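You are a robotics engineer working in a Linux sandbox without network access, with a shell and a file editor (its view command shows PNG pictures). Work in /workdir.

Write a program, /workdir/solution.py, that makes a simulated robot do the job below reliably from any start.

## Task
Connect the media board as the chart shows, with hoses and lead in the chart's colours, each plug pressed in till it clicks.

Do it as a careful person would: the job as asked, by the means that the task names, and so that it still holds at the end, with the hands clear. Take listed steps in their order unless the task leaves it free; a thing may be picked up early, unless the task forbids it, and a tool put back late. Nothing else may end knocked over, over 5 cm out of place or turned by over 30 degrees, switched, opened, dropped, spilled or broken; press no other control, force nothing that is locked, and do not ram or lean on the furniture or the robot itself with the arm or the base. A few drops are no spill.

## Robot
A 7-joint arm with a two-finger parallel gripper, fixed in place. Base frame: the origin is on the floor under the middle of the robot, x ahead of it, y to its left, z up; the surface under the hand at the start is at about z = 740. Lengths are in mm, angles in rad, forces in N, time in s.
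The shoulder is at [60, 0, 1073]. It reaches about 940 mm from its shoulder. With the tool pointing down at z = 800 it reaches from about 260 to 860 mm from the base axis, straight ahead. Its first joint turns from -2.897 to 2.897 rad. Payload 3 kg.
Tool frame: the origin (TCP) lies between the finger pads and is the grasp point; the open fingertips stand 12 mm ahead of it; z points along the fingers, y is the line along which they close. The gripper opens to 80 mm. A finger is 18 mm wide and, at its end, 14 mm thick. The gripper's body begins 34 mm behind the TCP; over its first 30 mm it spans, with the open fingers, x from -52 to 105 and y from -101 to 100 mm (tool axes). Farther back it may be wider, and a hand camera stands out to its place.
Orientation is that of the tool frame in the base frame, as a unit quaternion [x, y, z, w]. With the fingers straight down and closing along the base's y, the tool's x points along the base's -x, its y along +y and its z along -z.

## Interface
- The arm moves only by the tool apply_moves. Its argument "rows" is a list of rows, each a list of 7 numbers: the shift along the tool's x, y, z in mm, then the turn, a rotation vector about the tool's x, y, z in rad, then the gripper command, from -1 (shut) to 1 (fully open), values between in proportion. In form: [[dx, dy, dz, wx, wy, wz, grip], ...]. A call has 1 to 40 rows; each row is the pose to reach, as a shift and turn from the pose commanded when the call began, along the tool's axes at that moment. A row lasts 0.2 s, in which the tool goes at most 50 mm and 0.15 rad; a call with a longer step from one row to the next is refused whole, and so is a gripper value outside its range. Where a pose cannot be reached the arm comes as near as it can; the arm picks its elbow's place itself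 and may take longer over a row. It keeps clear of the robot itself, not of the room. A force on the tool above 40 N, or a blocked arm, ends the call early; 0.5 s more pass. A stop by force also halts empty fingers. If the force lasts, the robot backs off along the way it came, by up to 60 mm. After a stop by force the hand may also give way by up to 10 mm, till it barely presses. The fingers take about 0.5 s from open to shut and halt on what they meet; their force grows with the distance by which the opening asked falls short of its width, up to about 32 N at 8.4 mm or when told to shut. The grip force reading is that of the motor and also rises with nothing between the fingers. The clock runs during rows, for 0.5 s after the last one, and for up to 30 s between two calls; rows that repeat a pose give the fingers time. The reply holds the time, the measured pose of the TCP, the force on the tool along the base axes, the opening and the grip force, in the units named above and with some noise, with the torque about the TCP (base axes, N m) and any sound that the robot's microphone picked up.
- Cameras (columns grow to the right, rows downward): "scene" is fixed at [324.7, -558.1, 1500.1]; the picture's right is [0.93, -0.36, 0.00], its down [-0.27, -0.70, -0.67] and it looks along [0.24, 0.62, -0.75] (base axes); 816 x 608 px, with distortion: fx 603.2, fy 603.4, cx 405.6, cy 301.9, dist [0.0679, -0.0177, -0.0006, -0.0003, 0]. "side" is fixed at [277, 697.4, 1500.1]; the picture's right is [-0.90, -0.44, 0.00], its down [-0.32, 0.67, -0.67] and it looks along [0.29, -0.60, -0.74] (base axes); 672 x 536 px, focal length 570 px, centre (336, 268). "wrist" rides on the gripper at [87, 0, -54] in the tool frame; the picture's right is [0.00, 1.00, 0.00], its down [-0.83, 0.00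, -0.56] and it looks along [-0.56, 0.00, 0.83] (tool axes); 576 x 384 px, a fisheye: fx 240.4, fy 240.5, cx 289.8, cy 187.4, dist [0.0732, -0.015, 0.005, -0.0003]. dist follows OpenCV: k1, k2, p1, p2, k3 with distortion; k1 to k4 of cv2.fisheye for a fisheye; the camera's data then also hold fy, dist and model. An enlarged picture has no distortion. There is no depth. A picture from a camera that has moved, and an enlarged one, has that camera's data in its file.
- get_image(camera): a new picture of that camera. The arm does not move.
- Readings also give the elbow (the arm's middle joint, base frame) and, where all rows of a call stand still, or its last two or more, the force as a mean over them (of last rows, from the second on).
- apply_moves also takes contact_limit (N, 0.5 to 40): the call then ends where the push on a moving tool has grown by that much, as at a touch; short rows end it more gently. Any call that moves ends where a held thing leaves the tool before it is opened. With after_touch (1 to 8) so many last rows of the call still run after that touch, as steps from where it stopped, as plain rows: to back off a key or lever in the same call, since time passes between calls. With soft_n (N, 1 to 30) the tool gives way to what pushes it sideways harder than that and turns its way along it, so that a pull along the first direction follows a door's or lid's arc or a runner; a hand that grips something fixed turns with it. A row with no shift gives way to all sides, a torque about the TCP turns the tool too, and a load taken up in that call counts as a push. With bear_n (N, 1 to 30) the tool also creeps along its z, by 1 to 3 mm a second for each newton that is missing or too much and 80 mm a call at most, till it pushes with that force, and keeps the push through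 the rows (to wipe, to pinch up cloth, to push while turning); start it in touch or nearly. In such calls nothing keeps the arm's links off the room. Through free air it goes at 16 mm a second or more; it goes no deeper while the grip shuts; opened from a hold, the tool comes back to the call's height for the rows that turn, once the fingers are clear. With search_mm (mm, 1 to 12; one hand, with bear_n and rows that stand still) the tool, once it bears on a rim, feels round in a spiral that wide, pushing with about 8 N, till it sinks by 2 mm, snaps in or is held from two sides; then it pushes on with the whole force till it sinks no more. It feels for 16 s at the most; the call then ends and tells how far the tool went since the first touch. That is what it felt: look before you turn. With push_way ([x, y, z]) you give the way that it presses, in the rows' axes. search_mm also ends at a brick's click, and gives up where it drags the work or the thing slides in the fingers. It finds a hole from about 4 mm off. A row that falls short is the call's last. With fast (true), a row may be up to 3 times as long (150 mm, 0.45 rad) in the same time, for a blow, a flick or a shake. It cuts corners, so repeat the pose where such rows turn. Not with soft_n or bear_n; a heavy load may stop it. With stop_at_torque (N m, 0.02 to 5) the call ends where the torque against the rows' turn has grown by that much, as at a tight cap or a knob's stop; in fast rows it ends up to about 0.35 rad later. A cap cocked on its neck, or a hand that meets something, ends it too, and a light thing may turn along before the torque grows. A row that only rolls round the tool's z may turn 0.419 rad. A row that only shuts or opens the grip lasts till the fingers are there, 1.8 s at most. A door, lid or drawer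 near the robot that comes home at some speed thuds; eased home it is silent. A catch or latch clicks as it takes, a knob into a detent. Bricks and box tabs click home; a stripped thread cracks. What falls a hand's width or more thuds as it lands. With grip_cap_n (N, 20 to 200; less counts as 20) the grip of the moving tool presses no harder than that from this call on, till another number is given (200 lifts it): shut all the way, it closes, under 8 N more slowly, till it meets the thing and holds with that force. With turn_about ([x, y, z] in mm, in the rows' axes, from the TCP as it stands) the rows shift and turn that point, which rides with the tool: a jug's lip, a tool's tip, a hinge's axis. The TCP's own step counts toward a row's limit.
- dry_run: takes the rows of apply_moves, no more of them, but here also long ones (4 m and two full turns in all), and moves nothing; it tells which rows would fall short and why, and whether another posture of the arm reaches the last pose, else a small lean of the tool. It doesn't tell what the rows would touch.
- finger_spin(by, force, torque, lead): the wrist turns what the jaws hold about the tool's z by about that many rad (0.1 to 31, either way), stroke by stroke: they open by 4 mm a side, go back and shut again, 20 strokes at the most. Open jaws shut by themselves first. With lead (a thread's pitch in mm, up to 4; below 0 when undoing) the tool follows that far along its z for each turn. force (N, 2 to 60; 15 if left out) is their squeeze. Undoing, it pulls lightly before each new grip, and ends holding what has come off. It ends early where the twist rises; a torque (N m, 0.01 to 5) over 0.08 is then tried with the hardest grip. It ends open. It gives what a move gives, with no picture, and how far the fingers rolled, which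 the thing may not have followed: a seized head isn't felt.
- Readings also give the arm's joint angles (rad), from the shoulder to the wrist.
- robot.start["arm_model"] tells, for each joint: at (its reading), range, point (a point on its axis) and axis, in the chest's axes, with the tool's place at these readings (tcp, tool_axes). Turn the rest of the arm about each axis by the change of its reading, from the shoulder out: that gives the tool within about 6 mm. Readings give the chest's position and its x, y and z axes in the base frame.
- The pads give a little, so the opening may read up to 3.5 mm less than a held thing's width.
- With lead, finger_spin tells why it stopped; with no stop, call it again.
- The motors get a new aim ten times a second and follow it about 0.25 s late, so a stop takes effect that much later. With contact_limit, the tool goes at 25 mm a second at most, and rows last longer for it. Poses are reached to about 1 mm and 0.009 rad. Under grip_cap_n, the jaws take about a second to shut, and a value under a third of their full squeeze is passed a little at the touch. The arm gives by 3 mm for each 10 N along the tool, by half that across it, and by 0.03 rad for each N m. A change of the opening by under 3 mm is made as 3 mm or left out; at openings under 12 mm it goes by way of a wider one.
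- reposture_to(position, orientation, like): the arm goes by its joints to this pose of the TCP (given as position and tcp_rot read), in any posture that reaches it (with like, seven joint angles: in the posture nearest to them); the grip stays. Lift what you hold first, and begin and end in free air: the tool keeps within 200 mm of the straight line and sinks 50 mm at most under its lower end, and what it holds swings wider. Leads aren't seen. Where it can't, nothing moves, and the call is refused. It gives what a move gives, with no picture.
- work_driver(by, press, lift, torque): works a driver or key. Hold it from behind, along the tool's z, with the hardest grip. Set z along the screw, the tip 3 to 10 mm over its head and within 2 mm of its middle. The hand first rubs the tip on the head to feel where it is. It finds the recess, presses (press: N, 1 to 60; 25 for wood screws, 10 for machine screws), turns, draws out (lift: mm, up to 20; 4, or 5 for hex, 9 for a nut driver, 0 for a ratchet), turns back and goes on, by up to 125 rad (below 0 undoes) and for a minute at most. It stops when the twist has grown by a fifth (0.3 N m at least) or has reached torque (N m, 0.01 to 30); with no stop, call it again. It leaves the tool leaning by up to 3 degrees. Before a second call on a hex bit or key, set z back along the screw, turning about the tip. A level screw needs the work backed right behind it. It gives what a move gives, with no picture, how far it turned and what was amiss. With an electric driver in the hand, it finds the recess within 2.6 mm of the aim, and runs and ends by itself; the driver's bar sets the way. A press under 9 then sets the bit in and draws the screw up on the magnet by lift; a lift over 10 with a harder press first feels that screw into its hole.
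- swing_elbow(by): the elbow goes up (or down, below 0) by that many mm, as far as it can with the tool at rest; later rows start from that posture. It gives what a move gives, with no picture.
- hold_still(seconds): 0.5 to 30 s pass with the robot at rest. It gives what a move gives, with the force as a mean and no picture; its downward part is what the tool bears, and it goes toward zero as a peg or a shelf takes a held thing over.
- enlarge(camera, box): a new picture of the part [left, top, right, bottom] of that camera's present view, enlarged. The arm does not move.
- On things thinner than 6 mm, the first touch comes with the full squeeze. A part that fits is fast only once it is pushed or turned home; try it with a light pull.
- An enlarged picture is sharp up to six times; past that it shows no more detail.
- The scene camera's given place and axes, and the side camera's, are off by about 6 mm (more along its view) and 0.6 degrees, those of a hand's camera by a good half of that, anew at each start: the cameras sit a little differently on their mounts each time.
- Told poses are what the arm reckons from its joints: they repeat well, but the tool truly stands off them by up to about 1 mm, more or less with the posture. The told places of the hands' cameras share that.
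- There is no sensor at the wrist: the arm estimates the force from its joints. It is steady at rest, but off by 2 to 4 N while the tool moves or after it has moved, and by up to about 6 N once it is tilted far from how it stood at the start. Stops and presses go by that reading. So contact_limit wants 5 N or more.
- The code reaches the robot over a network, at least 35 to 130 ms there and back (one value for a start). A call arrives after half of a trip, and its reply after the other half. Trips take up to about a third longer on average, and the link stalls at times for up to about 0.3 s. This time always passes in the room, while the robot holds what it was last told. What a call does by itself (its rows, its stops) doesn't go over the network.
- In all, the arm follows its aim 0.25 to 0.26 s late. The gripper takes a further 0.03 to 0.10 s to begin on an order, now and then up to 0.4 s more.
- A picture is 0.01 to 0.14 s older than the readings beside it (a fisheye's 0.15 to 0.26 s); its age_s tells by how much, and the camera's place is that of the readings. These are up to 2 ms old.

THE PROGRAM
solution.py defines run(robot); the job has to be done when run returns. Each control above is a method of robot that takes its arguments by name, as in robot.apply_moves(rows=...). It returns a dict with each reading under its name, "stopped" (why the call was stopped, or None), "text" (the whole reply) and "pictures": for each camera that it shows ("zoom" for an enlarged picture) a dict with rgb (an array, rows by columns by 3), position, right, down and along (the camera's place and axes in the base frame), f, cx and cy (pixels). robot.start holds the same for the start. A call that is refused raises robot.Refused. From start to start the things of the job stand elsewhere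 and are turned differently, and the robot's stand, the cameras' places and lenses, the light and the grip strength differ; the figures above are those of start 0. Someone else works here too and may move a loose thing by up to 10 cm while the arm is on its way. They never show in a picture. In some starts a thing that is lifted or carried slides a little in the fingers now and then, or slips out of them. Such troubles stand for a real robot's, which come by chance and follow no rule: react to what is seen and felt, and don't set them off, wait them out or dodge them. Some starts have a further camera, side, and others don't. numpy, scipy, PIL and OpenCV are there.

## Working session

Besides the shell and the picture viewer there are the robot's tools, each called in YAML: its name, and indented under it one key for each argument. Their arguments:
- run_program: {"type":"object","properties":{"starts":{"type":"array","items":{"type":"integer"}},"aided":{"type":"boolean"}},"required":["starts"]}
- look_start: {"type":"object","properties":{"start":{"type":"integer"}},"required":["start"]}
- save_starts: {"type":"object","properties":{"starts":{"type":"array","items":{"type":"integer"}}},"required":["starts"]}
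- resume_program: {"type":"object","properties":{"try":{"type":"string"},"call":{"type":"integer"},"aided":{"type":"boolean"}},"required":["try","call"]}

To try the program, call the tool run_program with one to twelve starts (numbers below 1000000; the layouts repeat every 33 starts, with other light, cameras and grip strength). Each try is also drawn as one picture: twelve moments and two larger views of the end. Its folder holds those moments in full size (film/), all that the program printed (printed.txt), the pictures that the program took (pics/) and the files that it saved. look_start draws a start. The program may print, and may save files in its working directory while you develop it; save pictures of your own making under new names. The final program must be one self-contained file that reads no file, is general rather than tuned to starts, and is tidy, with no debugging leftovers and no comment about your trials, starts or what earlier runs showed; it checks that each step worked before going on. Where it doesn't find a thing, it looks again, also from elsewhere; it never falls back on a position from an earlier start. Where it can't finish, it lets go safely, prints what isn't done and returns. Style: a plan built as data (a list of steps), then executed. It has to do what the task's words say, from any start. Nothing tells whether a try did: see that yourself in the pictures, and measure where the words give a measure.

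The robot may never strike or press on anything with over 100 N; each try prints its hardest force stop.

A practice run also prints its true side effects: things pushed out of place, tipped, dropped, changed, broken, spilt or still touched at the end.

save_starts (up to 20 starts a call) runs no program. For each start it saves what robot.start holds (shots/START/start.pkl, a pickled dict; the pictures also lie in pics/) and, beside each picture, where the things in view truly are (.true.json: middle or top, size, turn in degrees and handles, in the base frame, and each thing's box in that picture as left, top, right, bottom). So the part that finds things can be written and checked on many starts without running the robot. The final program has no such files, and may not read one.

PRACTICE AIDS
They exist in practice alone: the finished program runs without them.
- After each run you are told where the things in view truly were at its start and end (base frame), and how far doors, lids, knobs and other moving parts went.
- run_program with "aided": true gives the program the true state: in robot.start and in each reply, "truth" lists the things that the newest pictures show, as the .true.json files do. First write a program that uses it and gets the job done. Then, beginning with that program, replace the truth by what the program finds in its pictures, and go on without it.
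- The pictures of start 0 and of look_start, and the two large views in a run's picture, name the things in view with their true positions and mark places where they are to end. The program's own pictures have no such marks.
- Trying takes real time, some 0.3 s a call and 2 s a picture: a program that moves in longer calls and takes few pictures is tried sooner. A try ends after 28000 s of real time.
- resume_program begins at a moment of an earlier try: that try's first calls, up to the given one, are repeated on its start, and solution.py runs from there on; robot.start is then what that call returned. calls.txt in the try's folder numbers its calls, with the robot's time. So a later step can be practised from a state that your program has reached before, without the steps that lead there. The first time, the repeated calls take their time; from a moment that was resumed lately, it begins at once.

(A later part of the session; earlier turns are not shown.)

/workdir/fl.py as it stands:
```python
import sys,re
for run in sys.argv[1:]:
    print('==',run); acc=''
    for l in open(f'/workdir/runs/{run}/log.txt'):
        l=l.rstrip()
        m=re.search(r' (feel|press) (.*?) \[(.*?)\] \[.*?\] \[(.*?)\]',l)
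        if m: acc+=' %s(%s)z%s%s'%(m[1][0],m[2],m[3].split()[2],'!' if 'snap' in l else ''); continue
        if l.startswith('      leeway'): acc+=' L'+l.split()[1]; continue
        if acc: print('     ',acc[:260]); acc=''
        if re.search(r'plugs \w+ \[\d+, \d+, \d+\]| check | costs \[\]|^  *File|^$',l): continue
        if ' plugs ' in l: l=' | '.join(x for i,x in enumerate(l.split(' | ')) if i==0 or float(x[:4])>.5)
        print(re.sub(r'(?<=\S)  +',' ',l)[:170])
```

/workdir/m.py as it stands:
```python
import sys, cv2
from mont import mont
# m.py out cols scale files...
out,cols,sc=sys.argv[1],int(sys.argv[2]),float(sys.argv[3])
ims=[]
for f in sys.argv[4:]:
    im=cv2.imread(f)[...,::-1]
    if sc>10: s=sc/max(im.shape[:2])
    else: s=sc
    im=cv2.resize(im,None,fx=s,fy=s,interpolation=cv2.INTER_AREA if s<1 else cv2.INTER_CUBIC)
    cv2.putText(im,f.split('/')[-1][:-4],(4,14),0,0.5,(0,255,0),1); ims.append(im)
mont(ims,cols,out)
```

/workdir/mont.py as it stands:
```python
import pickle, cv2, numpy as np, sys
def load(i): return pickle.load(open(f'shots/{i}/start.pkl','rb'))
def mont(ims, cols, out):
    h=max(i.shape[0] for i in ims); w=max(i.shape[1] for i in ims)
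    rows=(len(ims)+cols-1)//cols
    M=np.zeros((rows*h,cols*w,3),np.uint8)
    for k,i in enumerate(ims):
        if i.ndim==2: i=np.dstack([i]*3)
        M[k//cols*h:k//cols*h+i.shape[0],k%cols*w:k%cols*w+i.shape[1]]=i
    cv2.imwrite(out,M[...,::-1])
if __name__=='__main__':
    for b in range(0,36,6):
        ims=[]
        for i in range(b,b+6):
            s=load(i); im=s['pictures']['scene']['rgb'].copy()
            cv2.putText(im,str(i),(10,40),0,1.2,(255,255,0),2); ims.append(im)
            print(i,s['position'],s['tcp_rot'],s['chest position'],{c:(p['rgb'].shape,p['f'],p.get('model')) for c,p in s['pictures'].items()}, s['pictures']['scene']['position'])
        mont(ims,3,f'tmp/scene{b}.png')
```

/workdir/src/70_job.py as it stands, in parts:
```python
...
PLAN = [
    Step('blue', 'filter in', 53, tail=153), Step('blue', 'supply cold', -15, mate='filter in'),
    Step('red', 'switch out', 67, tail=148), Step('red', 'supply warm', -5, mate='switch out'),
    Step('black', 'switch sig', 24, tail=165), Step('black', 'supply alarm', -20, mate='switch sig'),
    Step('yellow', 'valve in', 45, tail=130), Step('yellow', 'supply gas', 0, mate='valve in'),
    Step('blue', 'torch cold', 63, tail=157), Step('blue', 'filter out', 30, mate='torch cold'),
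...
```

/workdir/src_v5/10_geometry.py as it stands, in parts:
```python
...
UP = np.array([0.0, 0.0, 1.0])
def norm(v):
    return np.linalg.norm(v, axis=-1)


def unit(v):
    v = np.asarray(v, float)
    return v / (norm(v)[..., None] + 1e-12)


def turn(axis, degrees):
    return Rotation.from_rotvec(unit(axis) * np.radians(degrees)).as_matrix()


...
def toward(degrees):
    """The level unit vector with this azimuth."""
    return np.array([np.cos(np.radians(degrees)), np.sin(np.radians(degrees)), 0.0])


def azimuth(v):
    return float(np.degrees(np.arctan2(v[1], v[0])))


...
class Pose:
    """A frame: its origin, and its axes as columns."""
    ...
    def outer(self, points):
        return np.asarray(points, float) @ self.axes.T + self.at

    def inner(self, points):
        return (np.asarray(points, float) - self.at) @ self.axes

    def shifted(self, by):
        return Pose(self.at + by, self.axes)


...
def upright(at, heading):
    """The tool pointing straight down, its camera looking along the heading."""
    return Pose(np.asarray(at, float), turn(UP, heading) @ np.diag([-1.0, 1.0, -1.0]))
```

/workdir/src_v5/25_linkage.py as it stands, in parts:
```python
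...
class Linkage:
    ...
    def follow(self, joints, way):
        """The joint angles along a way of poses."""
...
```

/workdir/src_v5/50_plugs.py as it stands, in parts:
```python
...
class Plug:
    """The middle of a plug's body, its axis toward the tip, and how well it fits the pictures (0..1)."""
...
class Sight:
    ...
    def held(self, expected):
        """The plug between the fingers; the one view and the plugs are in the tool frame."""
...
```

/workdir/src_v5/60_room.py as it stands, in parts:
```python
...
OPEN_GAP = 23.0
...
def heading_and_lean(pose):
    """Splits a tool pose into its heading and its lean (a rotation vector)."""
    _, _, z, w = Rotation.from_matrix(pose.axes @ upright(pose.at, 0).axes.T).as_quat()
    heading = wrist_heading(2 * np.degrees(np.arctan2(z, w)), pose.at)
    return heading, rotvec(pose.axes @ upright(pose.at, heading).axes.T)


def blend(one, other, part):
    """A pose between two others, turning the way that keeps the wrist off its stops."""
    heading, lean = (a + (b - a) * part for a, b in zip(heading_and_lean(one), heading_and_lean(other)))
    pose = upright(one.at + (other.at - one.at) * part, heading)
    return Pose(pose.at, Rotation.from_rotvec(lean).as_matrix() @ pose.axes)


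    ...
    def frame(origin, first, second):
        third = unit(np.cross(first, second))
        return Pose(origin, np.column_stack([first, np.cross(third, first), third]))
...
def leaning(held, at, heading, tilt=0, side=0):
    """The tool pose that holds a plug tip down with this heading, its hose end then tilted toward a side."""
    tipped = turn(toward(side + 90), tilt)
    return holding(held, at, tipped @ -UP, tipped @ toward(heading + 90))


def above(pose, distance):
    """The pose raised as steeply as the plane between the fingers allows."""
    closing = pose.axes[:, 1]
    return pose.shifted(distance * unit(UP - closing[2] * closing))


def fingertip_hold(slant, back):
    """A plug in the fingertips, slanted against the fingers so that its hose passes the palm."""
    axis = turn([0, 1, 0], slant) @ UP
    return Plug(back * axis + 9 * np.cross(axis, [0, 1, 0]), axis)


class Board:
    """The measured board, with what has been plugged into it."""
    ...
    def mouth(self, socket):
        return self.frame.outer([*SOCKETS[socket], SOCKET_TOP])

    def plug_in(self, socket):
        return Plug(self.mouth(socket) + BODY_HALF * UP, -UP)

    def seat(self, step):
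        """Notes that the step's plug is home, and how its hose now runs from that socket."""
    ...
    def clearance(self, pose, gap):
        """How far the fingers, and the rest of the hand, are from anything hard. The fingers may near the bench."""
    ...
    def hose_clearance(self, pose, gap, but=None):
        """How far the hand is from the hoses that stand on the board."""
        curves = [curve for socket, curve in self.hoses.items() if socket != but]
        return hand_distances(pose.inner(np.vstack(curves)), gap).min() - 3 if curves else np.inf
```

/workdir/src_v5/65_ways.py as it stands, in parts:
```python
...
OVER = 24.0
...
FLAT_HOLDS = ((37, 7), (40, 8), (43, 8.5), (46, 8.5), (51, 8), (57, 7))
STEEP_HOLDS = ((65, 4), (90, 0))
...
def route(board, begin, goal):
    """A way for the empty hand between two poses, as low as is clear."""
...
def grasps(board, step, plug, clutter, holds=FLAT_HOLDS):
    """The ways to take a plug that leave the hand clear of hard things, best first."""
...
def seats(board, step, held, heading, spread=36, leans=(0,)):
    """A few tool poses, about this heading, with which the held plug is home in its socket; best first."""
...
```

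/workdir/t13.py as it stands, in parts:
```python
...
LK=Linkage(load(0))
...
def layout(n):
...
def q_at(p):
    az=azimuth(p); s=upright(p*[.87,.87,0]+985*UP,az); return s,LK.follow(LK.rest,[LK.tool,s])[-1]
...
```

```bash
cd /workdir && python3 m.py /tmp/a.png 3 520 runs/034_start69/s07.png runs/034_start69/s08.png runs/034_start69/s12.png runs/034_start69/s14.png runs/034_start58/s05.png runs/034_start58/t01.png; grep -h -A1 "DONE switch sig" runs/034_*/log.txt | grep plugs | cut -c1-80; for d in runs/034_*; do python3 fl.py $(basename $d) | awk '/DONE switch sig/,/DONE supply alarm/' | grep -E "near|held|seat|^ +L" | tr '\n' ' ' | sed 's/  */ /g' | cut -c1-260; echo; done
```

```text
210.7  plugs black [29, 30] 0.73 [-157.3  100.6    9.8] -145 -15
242.9  plugs black [35, 36] 0.72 [-151.5  100.4    9.5] -139 -16 | 0.48 [-139.2 
216.9  plugs black [29, 30] 0.72 [-178.8   94.5   16.2] -155 -28
216.8  plugs black [33, 34] 0.74 [-182.8  113.3   14.5] -163 -33
220.1  plugs black [31, 32] 0.71 [-145.5   99.6   10.2] -138 -10 | 0.30 [-160.6 
214.5  plugs black [29, 30] 0.75 [-167.2  124.7   11.2] -153 -20
232.6  plugs black [31, 32] 0.73 [-160.3  117.9   11.2] -150 -18 | 0.47 [-149.6 
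220.6  plugs black [31, 32] 0.75 [-184.5  130.5   14.4] -170 -32
219.3  plugs black [31, 32] 0.74 [-157.3  144.    10.7] -161 -22
266.9  plugs black [38, 39] 0.73 [-167.3  115.2   10.8] -152 -23
232.2  plugs black [31, 32] 0.72 [-152.9  105.5   12.4] -141 -20 | 0.49 [-141.3 
255.9  plugs black [38, 39] 0.77 [-185.2  113.5   12.6] -159 -24 | 0.47 [-173.1 
 L0.72 214.2 near 0.73 16 28 37 223.0 held v32 fit 0.62 tip along -2.7 n -2.1 y 0.6 pitch -12.8 gap 13.8 [ 0.9 0.9 -0.6 1.8 -0.1 0.2 1. ] L0.53 223.0 seat -20 [ 0. -0.] [ 4.7 21.9] 34.0 [-0.6 0. ] 

 L0.69 246.3 near 0.71 20 33 40 255.2 held v38 fit 0.66 tip along -1.9 n -2.1 y -0.8 pitch -7.0 gap 14.2 [ 1. 1. -0.7 1.6 -0.2 0.3 1.2] L0.55 255.2 seat -20 [-0. -0.] [ 4.6 22. ] 31.0 [-0.8 1. ] 

 L0.63 220.3 near 0.62 15 32 37 229.0 held v32 fit 0.64 tip along -0.6 n -1.9 y -0.9 pitch -4.4 gap 14.6 [ 1.1 1.1 -0.7 1.5 0.2 0.3 1. ] L0.55 229.0 seat -20 [-0. 0.] [ 5.1 22. ] 31.0 [-0.3 0. ] 

 L0.60 220.2 near 0.67 15 21 37 228.6 held v36 fit 0.59 tip along -1.2 n -4.2 y 0.9 pitch -10.7 gap 13.9 [ 0.9 0.8 -0.6 1.8 -0.5 0.2 1.4] L0.37 228.6 seat -20 [-0. -0.] [ 4.3 22. ] 31.0 [0.2 0.3] 

 L-0.03 L-0.04 L-0.05 L-0.08 L-0.17 L-0.12 L-0.19 L-0.03 L-0.04 L-0.05 L-0.08 L-0.17 L-0.12 L-0.19 L-0.43 L-0.36 L-0.53 L-0.32 L-0.65 L-0.68 L-0.29 L-0.03 L-0.04 L-0.05 L-0.08 L-0.17 L-0.12 L-0.19 225.1 near 0.68 27 36 40 234.2 held v34 fit 0.58 tip along -1.8

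 L0.43 217.7 near 0.74 13 26 37 226.5 held v32 fit 0.57 tip along -2.3 n -3.4 y -0.1 pitch -11.6 gap 13.9 [ 0.8 0.8 -0.5 1.8 -0.7 0.2 1.5] L0.12 226.5 seat -20 [ 0. -0.] [ 3.8 22. ] 33.0 [-0.2 0.1] 

 L0.60 235.9 near 0.71 14 25 37 245.1 held v34 fit 0.59 tip along -0.6 n -0.1 y 0.9 pitch -9.2 gap 13.6 [ 1. 1. -0.4 1.5 -0.4 0.5 1.5] L0.38 245.1 seat -20 [-0. 0.] [ 6.9 22. ] 34.0 [ 0.2 -0.2] 

 L0.74 223.7 near 0.65 15 14 37 231.8 held v34 fit 0.63 tip along 2.7 n -1.8 y 0.2 pitch -6.9 gap 13.8 [ 1.2 0.9 -0.7 1.8 0. 0.3 1.1] L0.63 231.8 seat -20 [0. 0.] [ 8.1 22. ] 30.0 [-0.2 0.4] 

 L0.69 222.4 near 0.71 11 23 37 231.3 held v34 fit 0.63 tip along -1.8 n -2.5 y -1.0 pitch -9.6 gap 14.0 [ 1. 0.8 -0.7 1.9 -0.3 0.2 1.3] L0.53 231.3 seat -20 [-0. 0.] [ 4.3 22. ] 33.0 [-0.1 -0.2] 

 L0.31 270.0 near 0.7 14 27 37 278.7 held v41 fit 0.64 tip along -1.0 n -1.3 y 1.3 pitch -8.1 gap 13.9 [ 0.9 0.7 -0.4 1.9 -0.8 0.3 1.7] L0.03 L0.05 278.7 seat -20 [-0. 0.] [ 5.9 22. ] 33.0 [-1. 0.] 

 L0.24 235.7 near 0.72 15 31 37 244.7 held v34 fit 0.64 tip along -0.3 n -1.3 y -0.8 pitch -9.1 gap 13.9 [ 0.8 0.7 -0.4 1.9 -0.9 0.4 1.8] L-0.07 L-0.03 L-0.25 L-0.03 L-0.69 L-0.06 L-0.68 L-0.10 L-0.67 L-0.15 L-0.22 L-0.57 L-0.54 244.7 seat -32 [-0. 0.] [ 5.9 2

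 L0.77 259.2 near 0.71 14 28 37 268.1 held v41 fit 0.60 tip along -1.3 n -2.2 y -0.2 pitch -9.0 gap 14.3 [ 1.1 0.9 -0.7 1.8 -0.1 0.3 1.2] L0.61 268.1 seat -20 [0. 0.] [ 5. 22.] 32.0 [-0.2 0.2] 
```

View /tmp/a.png

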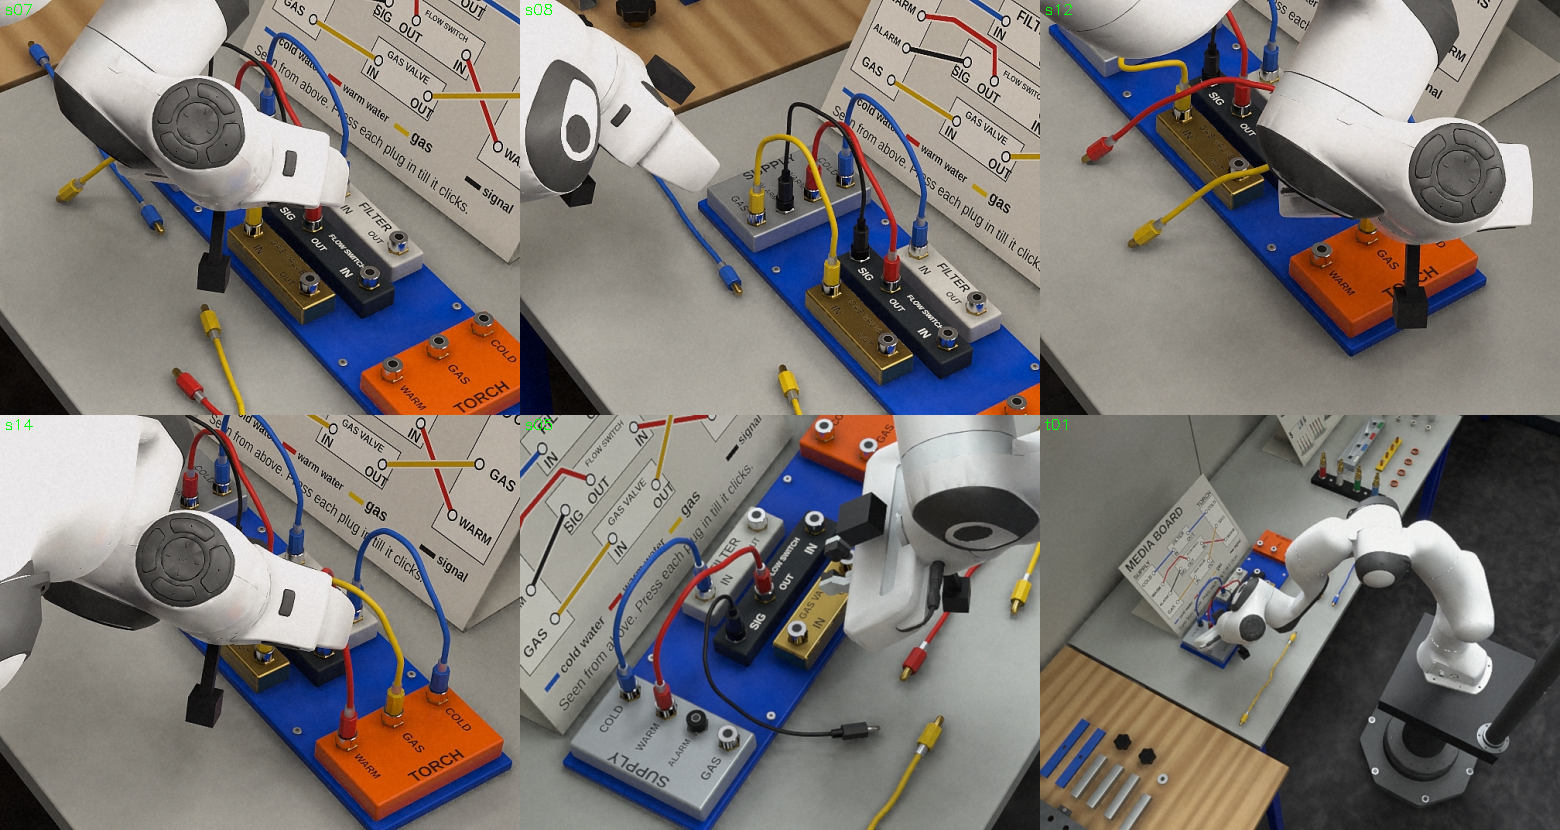

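```bash
cd /workdir && python3 m.py /tmp/a.png 2 560 runs/034_start69/t01.png runs/034_start69/s09.png runs/034_start69/s10.png runs/034_start69/s11.png;  python3 fl.py 034_start69 | awk '/DONE supply gas/,/DONE torch gas/'; cat lib.py; cat t20.py | head -50
```

```text
326.3 DONE supply gas wall 524 call 222
337.1 plugs blue [43, 44]
341.9 plugs blue [45, 46] 0.62 [-110. 146.4 7. ] -96 -2
346.9 plugs blue [47, 48] 0.61 [-110.7 145.9 8. ] -99 2
       L0.65
357.4 near 0.67 104 81 90
361.4 down err [0.1 0.4 0.3] [-1.1 1.1 5.5] [] [ 0.3 0.7 0.1 2. -0.4 0.4 -0.6]
364.7 TROUBLE torch cold its plug had to be moved clear first 13.9
377.4 plugs blue [52, 53]
382.3 plugs blue [54, 55] 0.64 [-189.4 80.8 7.4] -101 0
       L0.63
386.9 near 0.62 8 78 40
390.9 down err [-0.3 0.2 0.1] [-0.3 0.4 5.3] [] [ 0.3 0.8 0.4 1.8 -0.8 1.5 -0.2]
405.7 held v57 fit 0.62 tip along 0.2 n -1.5 y -0.0 pitch -2.0 gap 13.9 [-0.2 0.7 -0. 1.7 1.1 0.8 -2.1]
       L0.95
405.7 seat 63 [ 0. -0.] [6.2 9.5] 173.0 [ 0.5 -0.1]
       f(0 0)z-3.3 p(18 0 0)z-9.5 p(22 0 0)z-13.8!
416.7 DONE torch cold wall 683 call 281
422.7 plugs blue [58, 59] 0.66 [-119.7 -58.2 19.8] 146 -47
       L0.46
426.5 near 0.7 26 -10 37
430.5 down err [ 0.1 0.1 -0.4] [-0.3 0.6 1.4] [] [ 0. 0.5 0.1 2.3 0.8 0.4 -0.4]
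434.9 held v61 fit 0.61 tip along 0.5 n -1.0 y 0.7 pitch -4.5 gap 13.9 [-0.3 0.7 0.5 1.9 0.9 -0.1 -1.4]
       L0.29
434.9 seat 30 [-0. -0.] [ 6.2 10.4] 6.0 [ 0.2 -0.1]
       f(0 0)z-3.7 p(18 0 0)z-9.6 p(22 0 0)z-14.!
446.2 DONE filter out wall 739 call 304
451.9 plugs red [62, 63] 0.66 [-194.5 -364.1 7.7] -89 -1
       L0.52
457.2 near 0.67 40 91 43
   !! 461.3 apply_moves stopped in row 3: the force on the tool changed by as much as was asked; the commanded pose now lies on the row's line, as far along as the tool g
461.3 down err [-0.4 1. 2.9] [-0.5 -1. 4.2] ["stopped in row 3: the force on the tool changed by as much as was asked; the commanded pose now lies on the row's line, as f
476.0 held v65 fit 0.60 tip along 1.0 n 2.8 y -0.4 pitch -0.0 gap 13.9 [-0.2 0.6 0.4 2. 1.7 0.3 -2.3]
       L0.84
476.0 seat 41 [0. 0.] [8.2 6.2] 8.0 [-0.1 -0.3]
       f(0 0)z-4.4 p(18 0 0)z-14.1!
485.9 DONE switch in wall 811 call 327
491.9 plugs yellow [66, 67] 0.59 [-202.7 -302.1 7.4] -93 -3
       L0.55
497.2 near 0.69 18 87 40
501.2 down err [0.1 0.4 0.8] [-0.4 -1.5 6.2] [] [-0.4 0.6 0.3 2.3 -1.5 1. -0.3]
515.5 held v69 fit 0.60 tip along 0.4 n 0.4 y -0.3 pitch -0.1 gap 13.9 [-0.3 0.6 0.2 2. 1.1 0.6 -2.1]
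       L1.08
515.5 seat 58 [0. 0.] [ 6.9 17.9] 32.0 [-0.4 -0.3]
       f(0 0)z-3.3 p(18 0 0)z-13.4!
525.7 DONE torch gas wall 881 call 350
import glob,pickle,time,sys,json
exec(compile(''.join(open(f).read() for f in sorted(glob.glob('/workdir/src/*.py'))),'all','exec'))
from mont import mont,load
np.set_printoptions(suppress=True,precision=2,linewidth=160)
def u8(a): return np.ascontiguousarray((np.clip(a,0,1)*255).astype(np.uint8))
def lv(run,n):
    d=pickle.load(open(f'/workdir/runs/{run}/v{n:03d}.pkl','rb')); v=View(d['lens']); v.pose=Pose(d['at'],d['axes']); v.d=d; v.n=n; return v
def lb(run):
    a,R,s=pickle.load(open(f'/workdir/runs/{run}/board.pkl','rb')); return Pose(a,R)
def crop(v,p,r=42,size=220,lead=False,txt=''):
    ray=unit(p.at-v.pose.at); a=unit(np.cross(v.pose.axes[:,1],ray)); b=np.cross(ray,a); g=np.linspace(-r,r,size)
    im=u8(v.sample(p.at+g[None,:,None]*a+g[:,None,None]*b))
    s=unit(np.cross(p.axis,ray)); m=np.cross(p.axis,s); t,c,h=LEAD_RADII if lead else HOSE_RADII
    def px(X):
        d=X-v.pose.at; d=d/(d@ray)[:,None]*norm(p.at-v.pose.at); return ((np.c_[d@a,d@b]+r)/(2*r)*(size-1)*16).astype(np.int32)
    for t0,t1,R in [(-36,COLLAR_END,h),(COLLAR_END,-BODY_HALF,c),(-BODY_HALF,BODY_HALF,BODY_RADIUS),(BODY_HALF,TIP_END,t)]:
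        for sg in (-1,1): cv2.polylines(im,[px(np.array([p.at+k*p.axis+sg*R*s for k in (t0,t1)]))],False,(0,255,0),1,cv2.LINE_AA,4)
    an=np.linspace(0,6.283,20)[:,None]
    for k,R in [(-BODY_HALF,BODY_RADIUS),(BODY_HALF,BODY_RADIUS),(TIP_END,t-1.6)]: cv2.polylines(im,[px(p.at+k*p.axis+R*(np.cos(an)*s+np.sin(an)*m))],False,(0,255,0),1,cv2.LINE_AA,4)
    cv2.putText(im,txt or '%.2f v%d'%(p.fit,getattr(v,'n',-1)),(2,12),0,.45,(255,0,255),1); return im
from t13 import *
import lib
CS=((645,140),(695,40),(695,90),(695,190),(745,40),(745,240),(795,140))
pre=[]
for c in CS:
    B=Board(Pose(np.array([*c,740.]),np.eye(3))); none=np.zeros((0,3))
    for step in PLAN[:4]: B.seat(step)
    step=PLAN[4]
    for p in (Plug(B.frame.outer([-170,-300,7.5]),toward(-90)),Plug(B.frame.outer([-170,0,7.5]),toward(90))):
        g=grasps(B,step,p,none,((43,8.5),))[0]; s,q=q_at(p.at); q1=LK.follow(q,[*route(B,s,above(g.pose,70)),g.pose])[-1]; pre.append((B,g,q1))
def ev(par):
    lib.LEAD_LANDING,tail,h=par
    R=[]
    for B,g,q1 in pre:
        seat=leaning(g.held,B.plug_in(step.socket).at,h); W=[g.pose,*first_lead_way(B,replace(step,tail=tail),g,seat),seat.shifted(-10*UP)]; Q=LK.follow(q1,W)
        M=np.minimum(Q-LK.low,LK.high-Q); R.append('%3d/%d@%d'%(100*M.min(),M.min(0).argmin()+1,10*M.min(1).argmin()/len(M)) if M.min()<.25 else '   +   ')
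    return '%d %d '%par[1:]+' '.join(R)+' hose %s'%[round(B.hose_clearance(p,15)) for p in W[-5:]]+' hard %d'%min(min(B.clearance(p,15)) for p in W[-8:-2])


LS=[((240, 265, 90, 90, 75), (240, 200, 80, 100, 80), (190, 140, 55, 110, 80), (130, 100, 25, 130, 65),(70, 70, 10, 140, 40), (25, 50, 4, 140, 12)),
((230, 230, 90, 90, 50), (230, 170, 80, 95, 50), (190, 120, 55, 110, 55), (130, 90, 25, 130, 60),(70, 70, 10, 140, 40), (25, 50, 4, 140, 12)),
((230, 230, 90, 85, 35), (230, 170, 70, 95, 40), (190, 120, 40, 115, 55), (130, 90, 15, 145, 70),(70, 70, 8, 150, 45), (25, 50, 3, 140, 12)),
((200, 230, 90, 105, 70), (190, 170, 75, 120, 80), (160, 120, 45, 140, 90), (120, 90, 18, 155, 80),(70, 70, 8, 150, 48), (25, 50, 3, 140, 14)),
((170, 230, 90, 120, 95), (150, 170, 75, 140, 105), (130, 120, 45, 155, 105), (105, 90, 18, 165, 85),(70, 70, 8, 150, 50), (25, 50, 3, 140, 14)),
]
if __name__=='__main__':
    print(' '*8,*['%-15s'%str(c) for c in CS])
    for r in mp.Pool(2).imap(ev,[(L,t,h) for L in LS for t,h in ((198,2),(198,14),(198,26))]): print(r)
```

View /tmp/a.png

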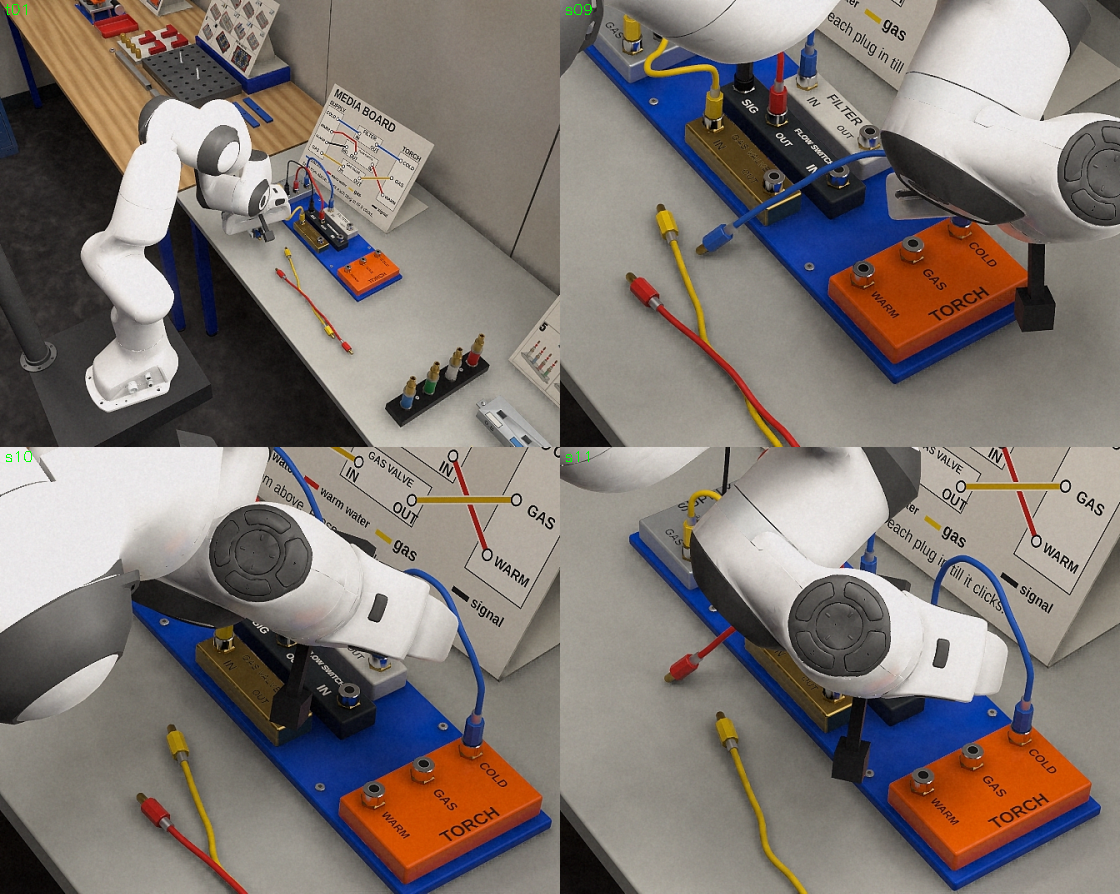

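```bash
cd /workdir && head -20 t13.py; cat > t31.py <<'E'
from t13 import *
B=Board(Pose(np.array([695,140,740.]),np.eye(3))); none=np.zeros((0,3))
for step in PLAN[:8]: B.seat(step)
for x,y,az in ((-110,146,-96),(-103,60,-100),(-112,111,-90),(-125,140,-92)):
  p=Plug(B.frame.outer([x,y,7.5]),toward(az)); print(x,y)
  for H in (STEEP_HOLDS,FLAT_HOLDS):
    G=grasps(B,PLAN[8],p,none,H)
    for g in G[:10]:
        print('   %.0f slant %.0f roll %.0f hose %.0f'%(g.cost,np.degrees(np.arccos(g.held.axis[2])),np.degrees(np.arcsin(g.pose.axes[2,1])),B.hose_clearance(g.pose,OPEN_GAP)),np.array(B.clearance(g.pose,OPEN_GAP)))
E
python3 t31.py
```

```text
from lib import *
import multiprocessing as mp
LK=Linkage(load(0))
def truth(n):
    H={}
    for f in glob.glob(f'shots/{n}/pics/*.true.json'):
        T=json.load(open(f))['things']
        for t in T:
            H[(t['name'],*t.get('centre',t.get('top',[0])))]=t
    return list(H.values())
def layout(n):
    T=truth(n); b=[t for t in T if 'media board' in t['name'] and 'chart' not in t['name']]
    P=[]
    for t in T:
        if t['name'].endswith('plug') and ('hose' in t['name'] or 'lead' in t['name']):
            c=np.array(t['centre']); col=t['name'].split()[0]; col=col if col in COLOURS else 'black'
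            hs=[np.array(h['centre']) for h in T if 'corners' in h and h['name'].startswith(col) and not h['name'].endswith('plug')]
            h=min(hs,key=lambda h:abs(norm(h-c)-149)); P.append((col,Plug(c,unit((c-h)*[1,1,0]))))
    f=Pose(np.median([s.at for s in [spot_board(View(p))[1] for p in load(n)['pictures'].values()] if s],0),0); c=np.array([round((f.at[0]-45)/50)*50+45,round((f.at[1]-40)/50)*50+40,740.]); R=np.random.default_rng(n)
    for col,x in (('yellow',R.uniform(-220,-150)),('black',R.uniform(-120,-100))):
-110 146
   114 slant 90 roll -6 hose -2 [4.09 5.3 ]
   117 slant 90 roll -12 hose -4 [4.07 5.3 ]
   117 slant 90 roll 0 hose -4 [3.8 5.3]
   123 slant 90 roll -18 hose -6 [1.82 6.99]
-103 60
-112 111
   105 slant 90 roll 0 hose 2 [ 6.5  10.95]
   105 slant 90 roll -6 hose 16 [ 6.79 16.  ]
   107 slant 90 roll -12 hose 18 [ 4.31 22.  ]
   115 slant 90 roll -18 hose 13 [ 1.82 17.23]
-125 140
   105 slant 90 roll 0 hose 2 [9.55 8.32]
   105 slant 90 roll -6 hose -1 [6.9  8.32]
   110 slant 90 roll -12 hose -3 [4.31 8.37]
   116 slant 90 roll -18 hose -1 [ 1.82 12.81]
```

```bash
cd /workdir && for s in 53 55 64 69; do python3 fl.py 034_start$s | awk '/== /,/near/' | cut -c1-150; python3 fl.py 034_start$s | awk '/DONE supply gas/,/near/' | cut -c1-150; done
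```

```text
== 034_start53
 23.5 board [795.4 138.1 740. ] [1.8 1.4 5.3]
 29.9 plugs blue [7, 8] 0.68 [-93. 322.8 6.9] 80 0
 34.9 plugs blue [9, 10] 0.65 [-137.3 30.1 7.5] -98 0 | 0.58 [-139.9 -183.4 5.8] 84 -1
 42.0 plugs blue [11, 12] 0.69 [-161. -477.9 7.7] -92 -1 | 0.66 [-139.9 -182.1 7.5] 86 1
       L0.59
 47.4 near 0.71 25 87 40
334.5 DONE supply gas wall 576 call 235
342.2 plugs blue [47, 48]
347.1 plugs blue [49, 50] 0.65 [-136.9 29.8 7.6] -98 0
351.9 plugs blue [51, 52] 0.68 [-93.4 323.3 6.8] 81 0
       L0.27
357.4 near 0.69 49 -96 43
== 034_start55
 23.0 board [745.4 91.4 740.7] [-0. 1.1 2.7]
 29.2 plugs blue [7, 8] 0.64 [-77.4 335.8 8. ] 81 -3
 33.8 plugs blue [9, 10] 0.68 [-236.7 -53.7 7.9] 88 0 | 0.64 [-109.9 42.1 6.6] -96 0
       L0.64
 39.1 near 0.69 22 -92 40
303.9 DONE supply gas wall 518 call 216
313.3 plugs blue [45, 46]
317.8 plugs blue [47, 48] 0.63 [-109.3 41.6 6.7] -97 1
322.8 plugs blue [49, 50] 0.64 [-76.9 335.7 7.7] 82 -1
       L0.27
333.8 near 0.65 81 -98 65
== 034_start64
 23.7 board [744.6 89.4 740.3] [ 0.6 -5.1 1.8]
 30.0 plugs blue [7, 8] 0.66 [-87.7 365.9 7.4] 76 -1
       L0.74
 35.9 near 0.69 13 -103 40
312.6 DONE supply gas wall 506 call 217
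322.1 plugs blue [43, 44] 0.69 [-247.2 -390.8 7.7] -89 -1
327.3 plugs blue [45, 46] 0.69 [-245.8 -94.9 7.4] 90 2
       L0.66
332.5 near 0.69 22 -90 40
== 034_start69
 24.5 board [695. 139.8 740.1] [3. 0.8 1. ]
 31.3 plugs blue [7, 8] 0.62 [-113.2 144.7 6.4] -101 2 | 0.53 [-75.7 440.7 5.6] 80 -4
 38.4 plugs blue [9, 10] 0.70 [-275. -19.7 6.6] 89 2 | 0.56 [-112.1 146.5 5.9] -98 0
       L0.35
 43.4 near 0.71 22 -90 40
326.3 DONE supply gas wall 524 call 222
337.1 plugs blue [43, 44]
341.9 plugs blue [45, 46] 0.62 [-110. 146.4 7. ] -96 -2
346.9 plugs blue [47, 48] 0.61 [-110.7 145.9 8. ] -99 2
       L0.65
357.4 near 0.67 104 81 90
```

```bash
cd /workdir && sed -n 20,40p t13.py | cut -c1-220; python3 - <<'E'
from t13 import *
print(sorted({tuple(layout(n)[0].frame.at[:2].astype(int).tolist()) if hasattr(layout(n)[0],'frame') else tuple(layout(n)[0][:2]) for n in (19,5,16,25,1,3,6,14,32,12,0,22,26,31)}))
E
```

```text
    for col,x in (('yellow',R.uniform(-220,-150)),('black',R.uniform(-120,-100))):
        m=c+[x,R.uniform(-240,-160),7.5]; d=toward(R.uniform(86,94))
        P+=[(col,Plug(m+s*150*d,s*d)) for s in (1,-1)]
    return c,P
def q_at(p):
    az=azimuth(p); s=upright(p*[.87,.87,0]+985*UP,az); return s,LK.follow(LK.rest,[LK.tool,s])[-1]
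def ev(n):
    c,PL=layout(n); txt='%2d %s'%(n,c[:2]); B=Board(Pose(c,np.eye(3))); none=np.zeros((0,3))
    for step in PLAN:
        if step.mate: cur=B.hoses[step.mate]; P=[Plug(cur[-1]+22*unit(cur[-1]-cur[-2]),unit(cur[-1]-cur[-2]))]
        else: P=[p for col,p in PL if col==step.colour and (col=='black' or (B.frame.inner(p.at-150*p.axis)[1]>40)==(SOCKETS[step.socket][1]>0))]
        o=[]
        for p in P:
            G=grasps(B,step,p,none)
            if not G: o.append((-9,'nograsp')); continue
            g=G[0]; s,q=q_at(p.at); r=[]
            for k,seat in enumerate(seats(B,step,g.held,step.heading)[:6]):
                w=(second_way if step.mate else first_way)(B,step,g,seat)+[seat]
                q1=LK.follow(q,[*route(B,s,above(g.pose,70)),g.pose]); Q=np.vstack([q1,LK.follow(q1[-1],[g.pose,*w])])
                M=np.minimum(Q-LK.low,LK.high-Q); i,j=np.unravel_index(M.argmin(),M.shape)
                r.append((min(M.min(),.25)-.001*k,'h%d c%d s%d m%.2f j%d@%d/%d'%(heading_and_lean(g.pose)[0],g.cost,k,M.min(),j+1,i-len(q1),len(Q)-len(q1))))
[(np.float64(645.0), np.float64(140.0)), (np.float64(695.0), np.float64(40.0)), (np.float64(695.0), np.float64(90.0)), (np.float64(695.0), np.float64(140.0)), (np.float64(695.0), np.float64(240.0)), (np.float64(745.0), np.float64(90.0))]
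```

```bash
cd /workdir && cat > t32.py <<'E'
from t13 import *
CS=((645,140),(695,40),(695,90),(695,140),(695,240),(745,40),(745,90),(795,140))
TAILS=((-145.5,99.6,10.2,-138,-10),(-157,144,10.7,-161,-22),(-184.5,130.5,14.4,-170,-32),(-178.8,94.5,16.2,-155,-28))
def blend2(one,other,a,b):
    (h0,l0),(h1,l1)=heading_and_lean(one),heading_and_lean(other)
    return Rotation.from_rotvec(l0+(l1-l0)*b).as_matrix()@upright(one.at,h0+(h1-h0)*a).axes
def way2(board,step,grasp,seat,pa,pb):
    over = seat.shifted(45 * UP); lifted = above(grasp.pose, 40)
    pivot = board.frame.inner(board.mouth(step.mate)); ends = board.frame.inner([lifted.at, over.at]) - pivot
    way = [above(grasp.pose, 25), lifted]
    for part in np.linspace(0, 1, 7):
        angle = np.interp(part, [0, 1], [azimuth(end) % 360 for end in ends])
        place = pivot + np.interp(part, [0, 1], norm(ends[:, :2])) * toward(angle)
        way.append(Pose(board.frame.outer([*place[:2], 135 if part else 110]), blend2(lifted, over, pa(part),pb(part))))
    return way + [over, seat.shifted(OVER * UP)]
I=lambda t:t; E=lambda t:min(1,2*t); L=lambda t:max(0,2*t-1)
V={'II':(I,I),'EI':(E,I),'EL':(E,L),'IL':(I,L),'LL':(L,L),'LE':(L,E),'EE':(E,E)}
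def ev(c):
    B=Board(Pose(np.array([*c,740.]),np.eye(3))); none=np.zeros((0,3))
    for step in PLAN[:5]: B.seat(step)
    step=PLAN[5]; out=''
    for x,y,z,az,el in TAILS:
        p=Plug(B.frame.outer([x,y,z]),unit(toward(az)+np.tan(np.radians(el))*UP))
        g=grasps(B,step,p,none)[0]; s,q=q_at(p.at); q1=LK.follow(q,[*route(B,s,above(g.pose,70)),g.pose])[-1]
        sl=np.degrees(np.arccos(g.held.axis[2]))
        seat=seats(B,step,g.held,step.heading)[0]
        out+='\n%s %d h%d sl%d '%(c,az,heading_and_lean(g.pose)[0],sl)
        for k,(pa,pb) in V.items():
            s2=leaning(fingertip_hold(sl+9,5),B.plug_in(step.socket).at,-20)
            Q=LK.follow(q1,[g.pose,*way2(B,step,g,seat,pa,pb),s2.shifted(OVER*UP),s2.shifted(-10*UP)])
            M=np.minimum(Q-LK.low,LK.high-Q); out+=' %s:%3d/%d'%(k,100*M.min(),M.min(0).argmin()+1)
            if k=='II': qq=Q[-1]
        out+=' %s'%qq.round(1)
    return out
if __name__=='__main__':
    for r in mp.Pool(2).imap(ev,CS): print(r)
E
python3 t32.py
```

```text
(645, 140) -138 h35 sl42  II:-39/7 EI:-39/7 EL:-39/7 IL:-39/7 LL:-39/7 LE:-38/7 EE:-38/7 [ 0.8  0.7 -0.2  2.  -1.6  0.6  2.5]
(645, 140) -161 h19 sl36  II:-22/7 EI:-22/7 EL:-20/7 IL:-20/7 LL:-20/7 LE:-25/7 EE:-24/7 [ 1.1  0.7 -0.5  2.  -1.3  0.4  2.3]
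(645, 140) -170 h26 sl36  II: -4/7 EI: -7/7 EL:  1/7 IL:  5/7 LL:  9/7 LE:-19/7 EE:-17/7 [ 1.3  0.9 -0.8  2.  -1.   0.2  2.1]
(645, 140) -155 h32 sl36  II:-20/7 EI:-20/7 EL:-16/7 IL:-15/7 LL:-13/7 LE:-25/7 EE:-24/7 [ 1.1  0.8 -0.6  2.  -1.3  0.3  2.3]

(695, 40) -138 h35 sl42  II:-49/7 EI:-49/7 EL:-51/7 IL:-51/7 LL:-50/7 LE:-45/7 EE:-47/7 [ 0.7  0.7 -0.4  2.  -1.8  0.4  2.6]
(695, 40) -161 h19 sl36  II:-31/7 EI:-31/7 EL:-24/7 IL:-24/7 LL:-24/7 LE:-34/7 EE:-34/7 [ 1.1  0.9 -0.8  2.  -1.4  0.1  2.4]
(695, 40) -170 h26 sl36  II: 28/7 EI: 21/7 EL: 35/7 IL: 40/7 LL: 44/6 LE:-15/7 EE: -8/7 [ 1.3  1.  -1.   2.1 -0.6 -0.1  1.8]
(695, 40) -155 h32 sl36  II:-17/7 EI:-22/7 EL: -3/7 IL:  0/7 LL:  5/7 LE:-34/7 EE:-34/7 [ 1.2  1.  -0.9  2.  -1.2 -0.   2.3]

(695, 90) -138 h35 sl42  II:-39/7 EI:-39/7 EL:-39/7 IL:-39/7 LL:-39/7 LE:-37/7 EE:-38/7 [ 0.8  0.7 -0.4  1.9 -1.6  0.5  2.5]
(695, 90) -161 h18 sl36  II:-14/7 EI:-14/7 EL:-10/7 IL:-10/7 LL:-10/7 LE:-20/7 EE:-19/7 [ 1.1  0.8 -0.7  1.9 -1.2  0.2  2.2]
(695, 90) -170 h26 sl36  II: 21/7 EI: 16/7 EL: 26/7 IL: 30/7 LL: 35/7 LE: -3/7 EE:  0/7 [ 1.3  1.  -0.9  2.  -0.7  0.   1.9]
(695, 90) -155 h32 sl36  II: -6/7 EI: -8/7 EL:  0/7 IL:  2/7 LL:  5/7 LE:-20/7 EE:-17/7 [ 1.2  0.9 -0.8  1.9 -1.1  0.1  2.1]

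(695, 140) -138 h35 sl42  II:-28/7 EI:-27/7 EL:-26/7 IL:-27/7 LL:-27/7 LE:-29/7 EE:-28/7 [ 0.9  0.8 -0.4  1.8 -1.5  0.5  2.4]
(695, 140) -161 h18 sl36  II: -3/7 EI: -3/7 EL:  0/7 IL:  0/7 LL:  0/7 LE: -8/7 EE: -6/7 [ 1.1  0.8 -0.6  1.8 -1.1  0.3  2.1]
(695, 140) -170 h26 sl36  II: 20/7 EI: 17/7 EL: 23/7 IL: 26/7 LL: 29/7 LE:  5/7 EE:  8/7 [ 1.3  1.  -0.8  1.9 -0.7  0.2  1.9]
(695, 140) -155 h32 sl36  II:  2/7 EI:  1/7 EL:  7/7 IL:  8/7 LL:  9/7 LE: -7/7 EE: -5/7 [ 1.1  0.9 -0.7  1.9 -1.   0.2  2.1]

(695, 240) -138 h35 sl42  II: -6/7 EI: -5/7 EL:-88/4 IL: -4/7 LL: -5/7 LE: -9/7 EE: -7/7 [ 1.   0.9 -0.4  1.6 -1.1  0.6  2.1]
(695, 240) -161 h19 sl36  II: 13/7 EI: 14/7 EL: 16/7 IL: 15/7 LL: 15/7 LE: 10/7 EE: 11/7 [ 1.1  0.9 -0.5  1.6 -0.9  0.5  1.9]
(695, 240) -170 h26 sl36  II: 24/7 EI: 23/7 EL: 26/7 IL: 27/7 LL: 28/7 LE: 19/7 EE: 21/7 [ 1.2  1.  -0.6  1.6 -0.7  0.4  1.8]
(695, 240) -155 h32 sl36  II: 16/7 EI: 16/7 EL: 19/7 IL: 19/7 LL: 19/7 LE: 11/7 EE: 13/7 [ 1.1  1.  -0.5  1.6 -0.8  0.5  1.9]

(745, 40) -138 h35 sl42  II:-38/7 EI:-39/7 EL:-38/7 IL:-38/7 LL:-38/7 LE:-36/7 EE:-38/7 [ 0.9  0.9 -0.6  1.8 -1.6  0.3  2.5]
(745, 40) -161 h18 sl36  II: 10/7 EI:  9/7 EL: 17/7 IL: 17/7 LL: 16/7 LE: -4/7 EE: -1/7 [ 1.1  1.  -0.8  1.9 -0.9  0.   2. ]
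(745, 40) -170 h26 sl36  II: 50/6 EI: 47/7 EL: 50/6 IL: 50/6 LL: 50/6 LE: 36/7 EE: 34/7 [ 1.2  1.  -0.9  1.9 -0.4 -0.1  1.6]
(745, 40) -155 h32 sl36  II: 24/7 EI: 21/7 EL: 31/7 IL: 33/7 LL: 36/7 LE:  1/7 EE:  6/7 [ 1.1  1.  -0.9  1.9 -0.8 -0.   1.8]

(745, 90) -138 h35 sl42  II:-24/7 EI:-23/7 EL:-21/7 IL:-22/7 LL:-23/7 LE:-26/7 EE:-25/7 [ 0.9  0.9 -0.6  1.7 -1.4  0.3  2.3]
(745, 90) -161 h19 sl36  II: 13/7 EI: 13/7 EL: 18/7 IL: 18/7 LL: 17/7 LE:  4/7 EE:  7/7 [ 1.   0.9 -0.7  1.8 -0.9  0.1  1.9]
(745, 90) -170 h26 sl36  II: 43/7 EI: 39/7 EL: 45/7 IL: 48/7 LL: 50/7 LE: 31/7 EE: 31/7 [ 1.2  1.  -0.8  1.8 -0.5  0.1  1.6]
(745, 90) -155 h32 sl36  II: 22/7 EI: 20/7 EL: 27/7 IL: 29/7 LL: 30/7 LE:  8/7 EE: 11/7 [ 1.1  1.  -0.8  1.8 -0.8  0.1  1.8]

(795, 140) -138 h35 sl42  II:  8/7 EI:  9/7 EL: 18/4 IL:-78/4 LL: 16/4 LE:  3/7 EE:  6/7 [ 0.9  1.  -0.6  1.5 -1.   0.3  2. ]
(795, 140) -161 h18 sl36  II: 38/7 EI: 38/7 EL:-75/4 IL: 15/4 LL:-75/4 LE: 34/7 EE: 35/7 [ 0.9  1.  -0.6  1.5 -0.7  0.3  1.7]
(795, 140) -170 h26 sl36  II: 52/7 EI: 51/7 EL: 53/7 IL: 54/7 LL: 55/7 LE: 48/7 EE: 48/7 [ 1.   1.1 -0.7  1.5 -0.5  0.2  1.6]
(795, 140) -155 h32 sl36  II: 43/7 EI: 42/7 EL: 46/7 IL: 46/7 LL: 45/7 LE: 37/7 EE: 38/7 [ 1.   1.1 -0.6  1.5 -0.6  0.3  1.6]
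```

```bash
cd /workdir && cat > t33.py <<'E'
from t32 import *
def way3(board,step,grasp,seat,via):
    over = seat.shifted(45 * UP); lifted = above(grasp.pose, 40)
    pivot = board.frame.inner(board.mouth(step.mate)); ends = board.frame.inner([lifted.at, over.at]) - pivot
    way = [above(grasp.pose, 25), lifted]
    for part in np.linspace(0, 1, 7):
        angle = np.interp(part, [0, 1], [azimuth(end) % 360 for end in ends])
        place = pivot + np.interp(part, [0, 1], norm(ends[:, :2])) * toward(angle)
        way.append(Pose(board.frame.outer([*place[:2], 135 if part else 110]), turn(UP,via*4*part*(1-part))@blend(lifted, over, part).axes))
    return way + [over, seat.shifted(OVER * UP)]
def ev(c):
    B=Board(Pose(np.array([*c,740.]),np.eye(3))); none=np.zeros((0,3))
    for step in PLAN[:5]: B.seat(step)
    step=PLAN[5]; out=''
    for x,y,z,az,el in TAILS[:3]:
        p=Plug(B.frame.outer([x,y,z]),unit(toward(az)+np.tan(np.radians(el))*UP))
        g=grasps(B,step,p,none)[0]; s,q=q_at(p.at); q1=LK.follow(q,[*route(B,s,above(g.pose,70)),g.pose])[-1]
        sl=np.degrees(np.arccos(g.held.axis[2]))
        out+='\n%s %d h%d sl%d '%(c,az,heading_and_lean(g.pose)[0],sl)
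        for h in (-20,0):
          seat=seats(B,step,g.held,h)[0]; out+=' | %d %d'%(heading_and_lean(seat)[0],B.hose_clearance(seat,23,step.mate))
          for via in (-60,-30,0,30,60,90):
            s2=leaning(fingertip_hold(sl+9,5),B.plug_in(step.socket).at,h)
            Q=LK.follow(q1,[g.pose,*way3(B,step,g,seat,via),s2.shifted(OVER*UP),s2.shifted(-10*UP)])
            M=np.minimum(Q-LK.low,LK.high-Q); out+=' %3d/%d'%(100*M.min(),M.min(0).argmin()+1)
    return out
if __name__=='__main__':
    for r in mp.Pool(2).imap(ev,CS): print(r)
E
python3 t33.py
```

```text
(645, 140) -138 h35 sl42  | -19 28 -39/7 -39/7 -39/7 -38/7 -38/7  37/6 | 0 32 -64/7 -63/7 -62/7 -64/7  17/6   6/6
(645, 140) -161 h19 sl36  | -19 28 -23/7 -22/7 -22/7 -20/7  -5/7  56/6 | 0 26 -66/7 -72/7 -32/7  21/6  24/6  22/6
(645, 140) -170 h26 sl36  | -19 28 -16/7 -13/7  -4/7  22/7  62/6  54/6 | 0 26  -9/7  15/7  23/6  24/6  22/6  17/6

(695, 40) -138 h35 sl42  | -19 28 -51/7 -50/7 -49/7 -48/7 -52/7  30/6 | 0 32 -73/7 -73/7 -73/7  -6/6  -3/6 -19/6
(695, 40) -161 h19 sl36  | -19 28 -33/7 -33/7 -31/7 -10/7  43/6  44/6 | 0 26  -3/6   0/6   4/6  10/6   8/6   2/6
(695, 40) -170 h26 sl36  | -19 28 -12/7   1/7  28/7  43/6  44/6  46/6 | 0 26   3/6   7/6  10/6   7/6   0/6  -7/6

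(695, 90) -138 h35 sl42  | -19 28 -39/7 -39/7 -39/7 -38/7 -39/7  36/6 | 0 32 -73/7 -71/7 -72/7 -18/7  10/6  -2/6
(695, 90) -161 h18 sl36  | -19 28 -16/7 -16/7 -14/7  -6/7  35/7  54/6 | 0 26  -4/7   9/6  14/6  18/6  19/6  16/6
(695, 90) -170 h26 sl36  | -19 28  -2/7   5/7  21/7  55/6  55/6  55/6 | 0 26  14/6  17/6  19/6  18/6  15/6  11/6

(695, 140) -138 h35 sl42  | -19 28 -26/7 -27/7 -28/7 -28/7 -27/7  44/6 | 0 32 -68/7 -66/7 -66/7 -83/7  21/6  17/6
(695, 140) -161 h18 sl36  | -19 28  -4/7  -4/7  -3/7   1/7  21/7  62/6 | 0 26 -13/7   1/7  22/7  29/6  29/6  29/6
(695, 140) -170 h26 sl36  | -19 28   6/7  10/7  20/7  41/7  62/2  54/2 | 0 26  27/6  28/6  29/6  29/6  29/6  28/6

(695, 240) -138 h35 sl42  | -19 28  -3/7  -5/7  -6/7  -7/7  -6/7  15/7 | 0 32 -24/7 -25/7 -25/7 -23/7  23/7  45/6
(695, 240) -161 h19 sl36  | -19 28  13/7  13/7  13/7  15/7  20/7  36/7 | 0 26  17/7  19/7  24/7  38/7  53/6  51/6
(695, 240) -170 h26 sl36  | -19 28  20/7  21/7  24/7  31/7  45/7  56/2 | 0 26  36/7  42/7  53/6  52/6  51/6  52/6

(745, 40) -138 h35 sl42  | -19 28 -38/7 -39/7 -38/7 -39/7  17/7  38/6 | 0 32  -3/6  -2/6  -2/6   5/6   5/6  -3/6
(745, 40) -161 h18 sl36  | -19 28   2/7   4/7  10/7  29/7  49/6  50/6 | 0 26  12/6  14/6  16/6  18/6  17/6  15/6
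(745, 40) -170 h26 sl36  | -19 28  25/7  35/7  50/6  49/6  50/6  52/6 | 0 26  16/6  17/6  18/6  17/6  14/6  12/6

(745, 90) -138 h35 sl42  | -19 28 -21/7 -23/7 -24/7 -24/7  -5/7  44/6 | 0 32   3/7   0/7  -2/7  13/6  16/6  12/6
(745, 90) -161 h19 sl36  | -19 28  10/7  11/7  13/7  23/7  51/7  60/6 | 0 26  23/6  24/6  25/6  26/6  26/6  26/6
(745, 90) -170 h26 sl36  | -19 28  25/7  31/7  43/7  60/6  59/2  55/2 | 0 26  25/6  26/6  26/6  26/6  25/6  24/6

(795, 140) -138 h35 sl42  | -19 28  12/7  10/7   8/7  10/7  23/7  44/2 | 0 32  15/7  14/7  21/7  35/6  34/6  35/6
(795, 140) -161 h18 sl36  | -19 28  37/7  37/7  38/7  42/7  53/7  56/2 | 0 26  46/6  46/6  45/6  45/6  44/6  44/6
(795, 140) -170 h26 sl36  | -19 28  45/7  47/7  52/7  59/2  55/2  50/2 | 0 26  45/6  45/6  44/6  44/6  44/6  44/6
```

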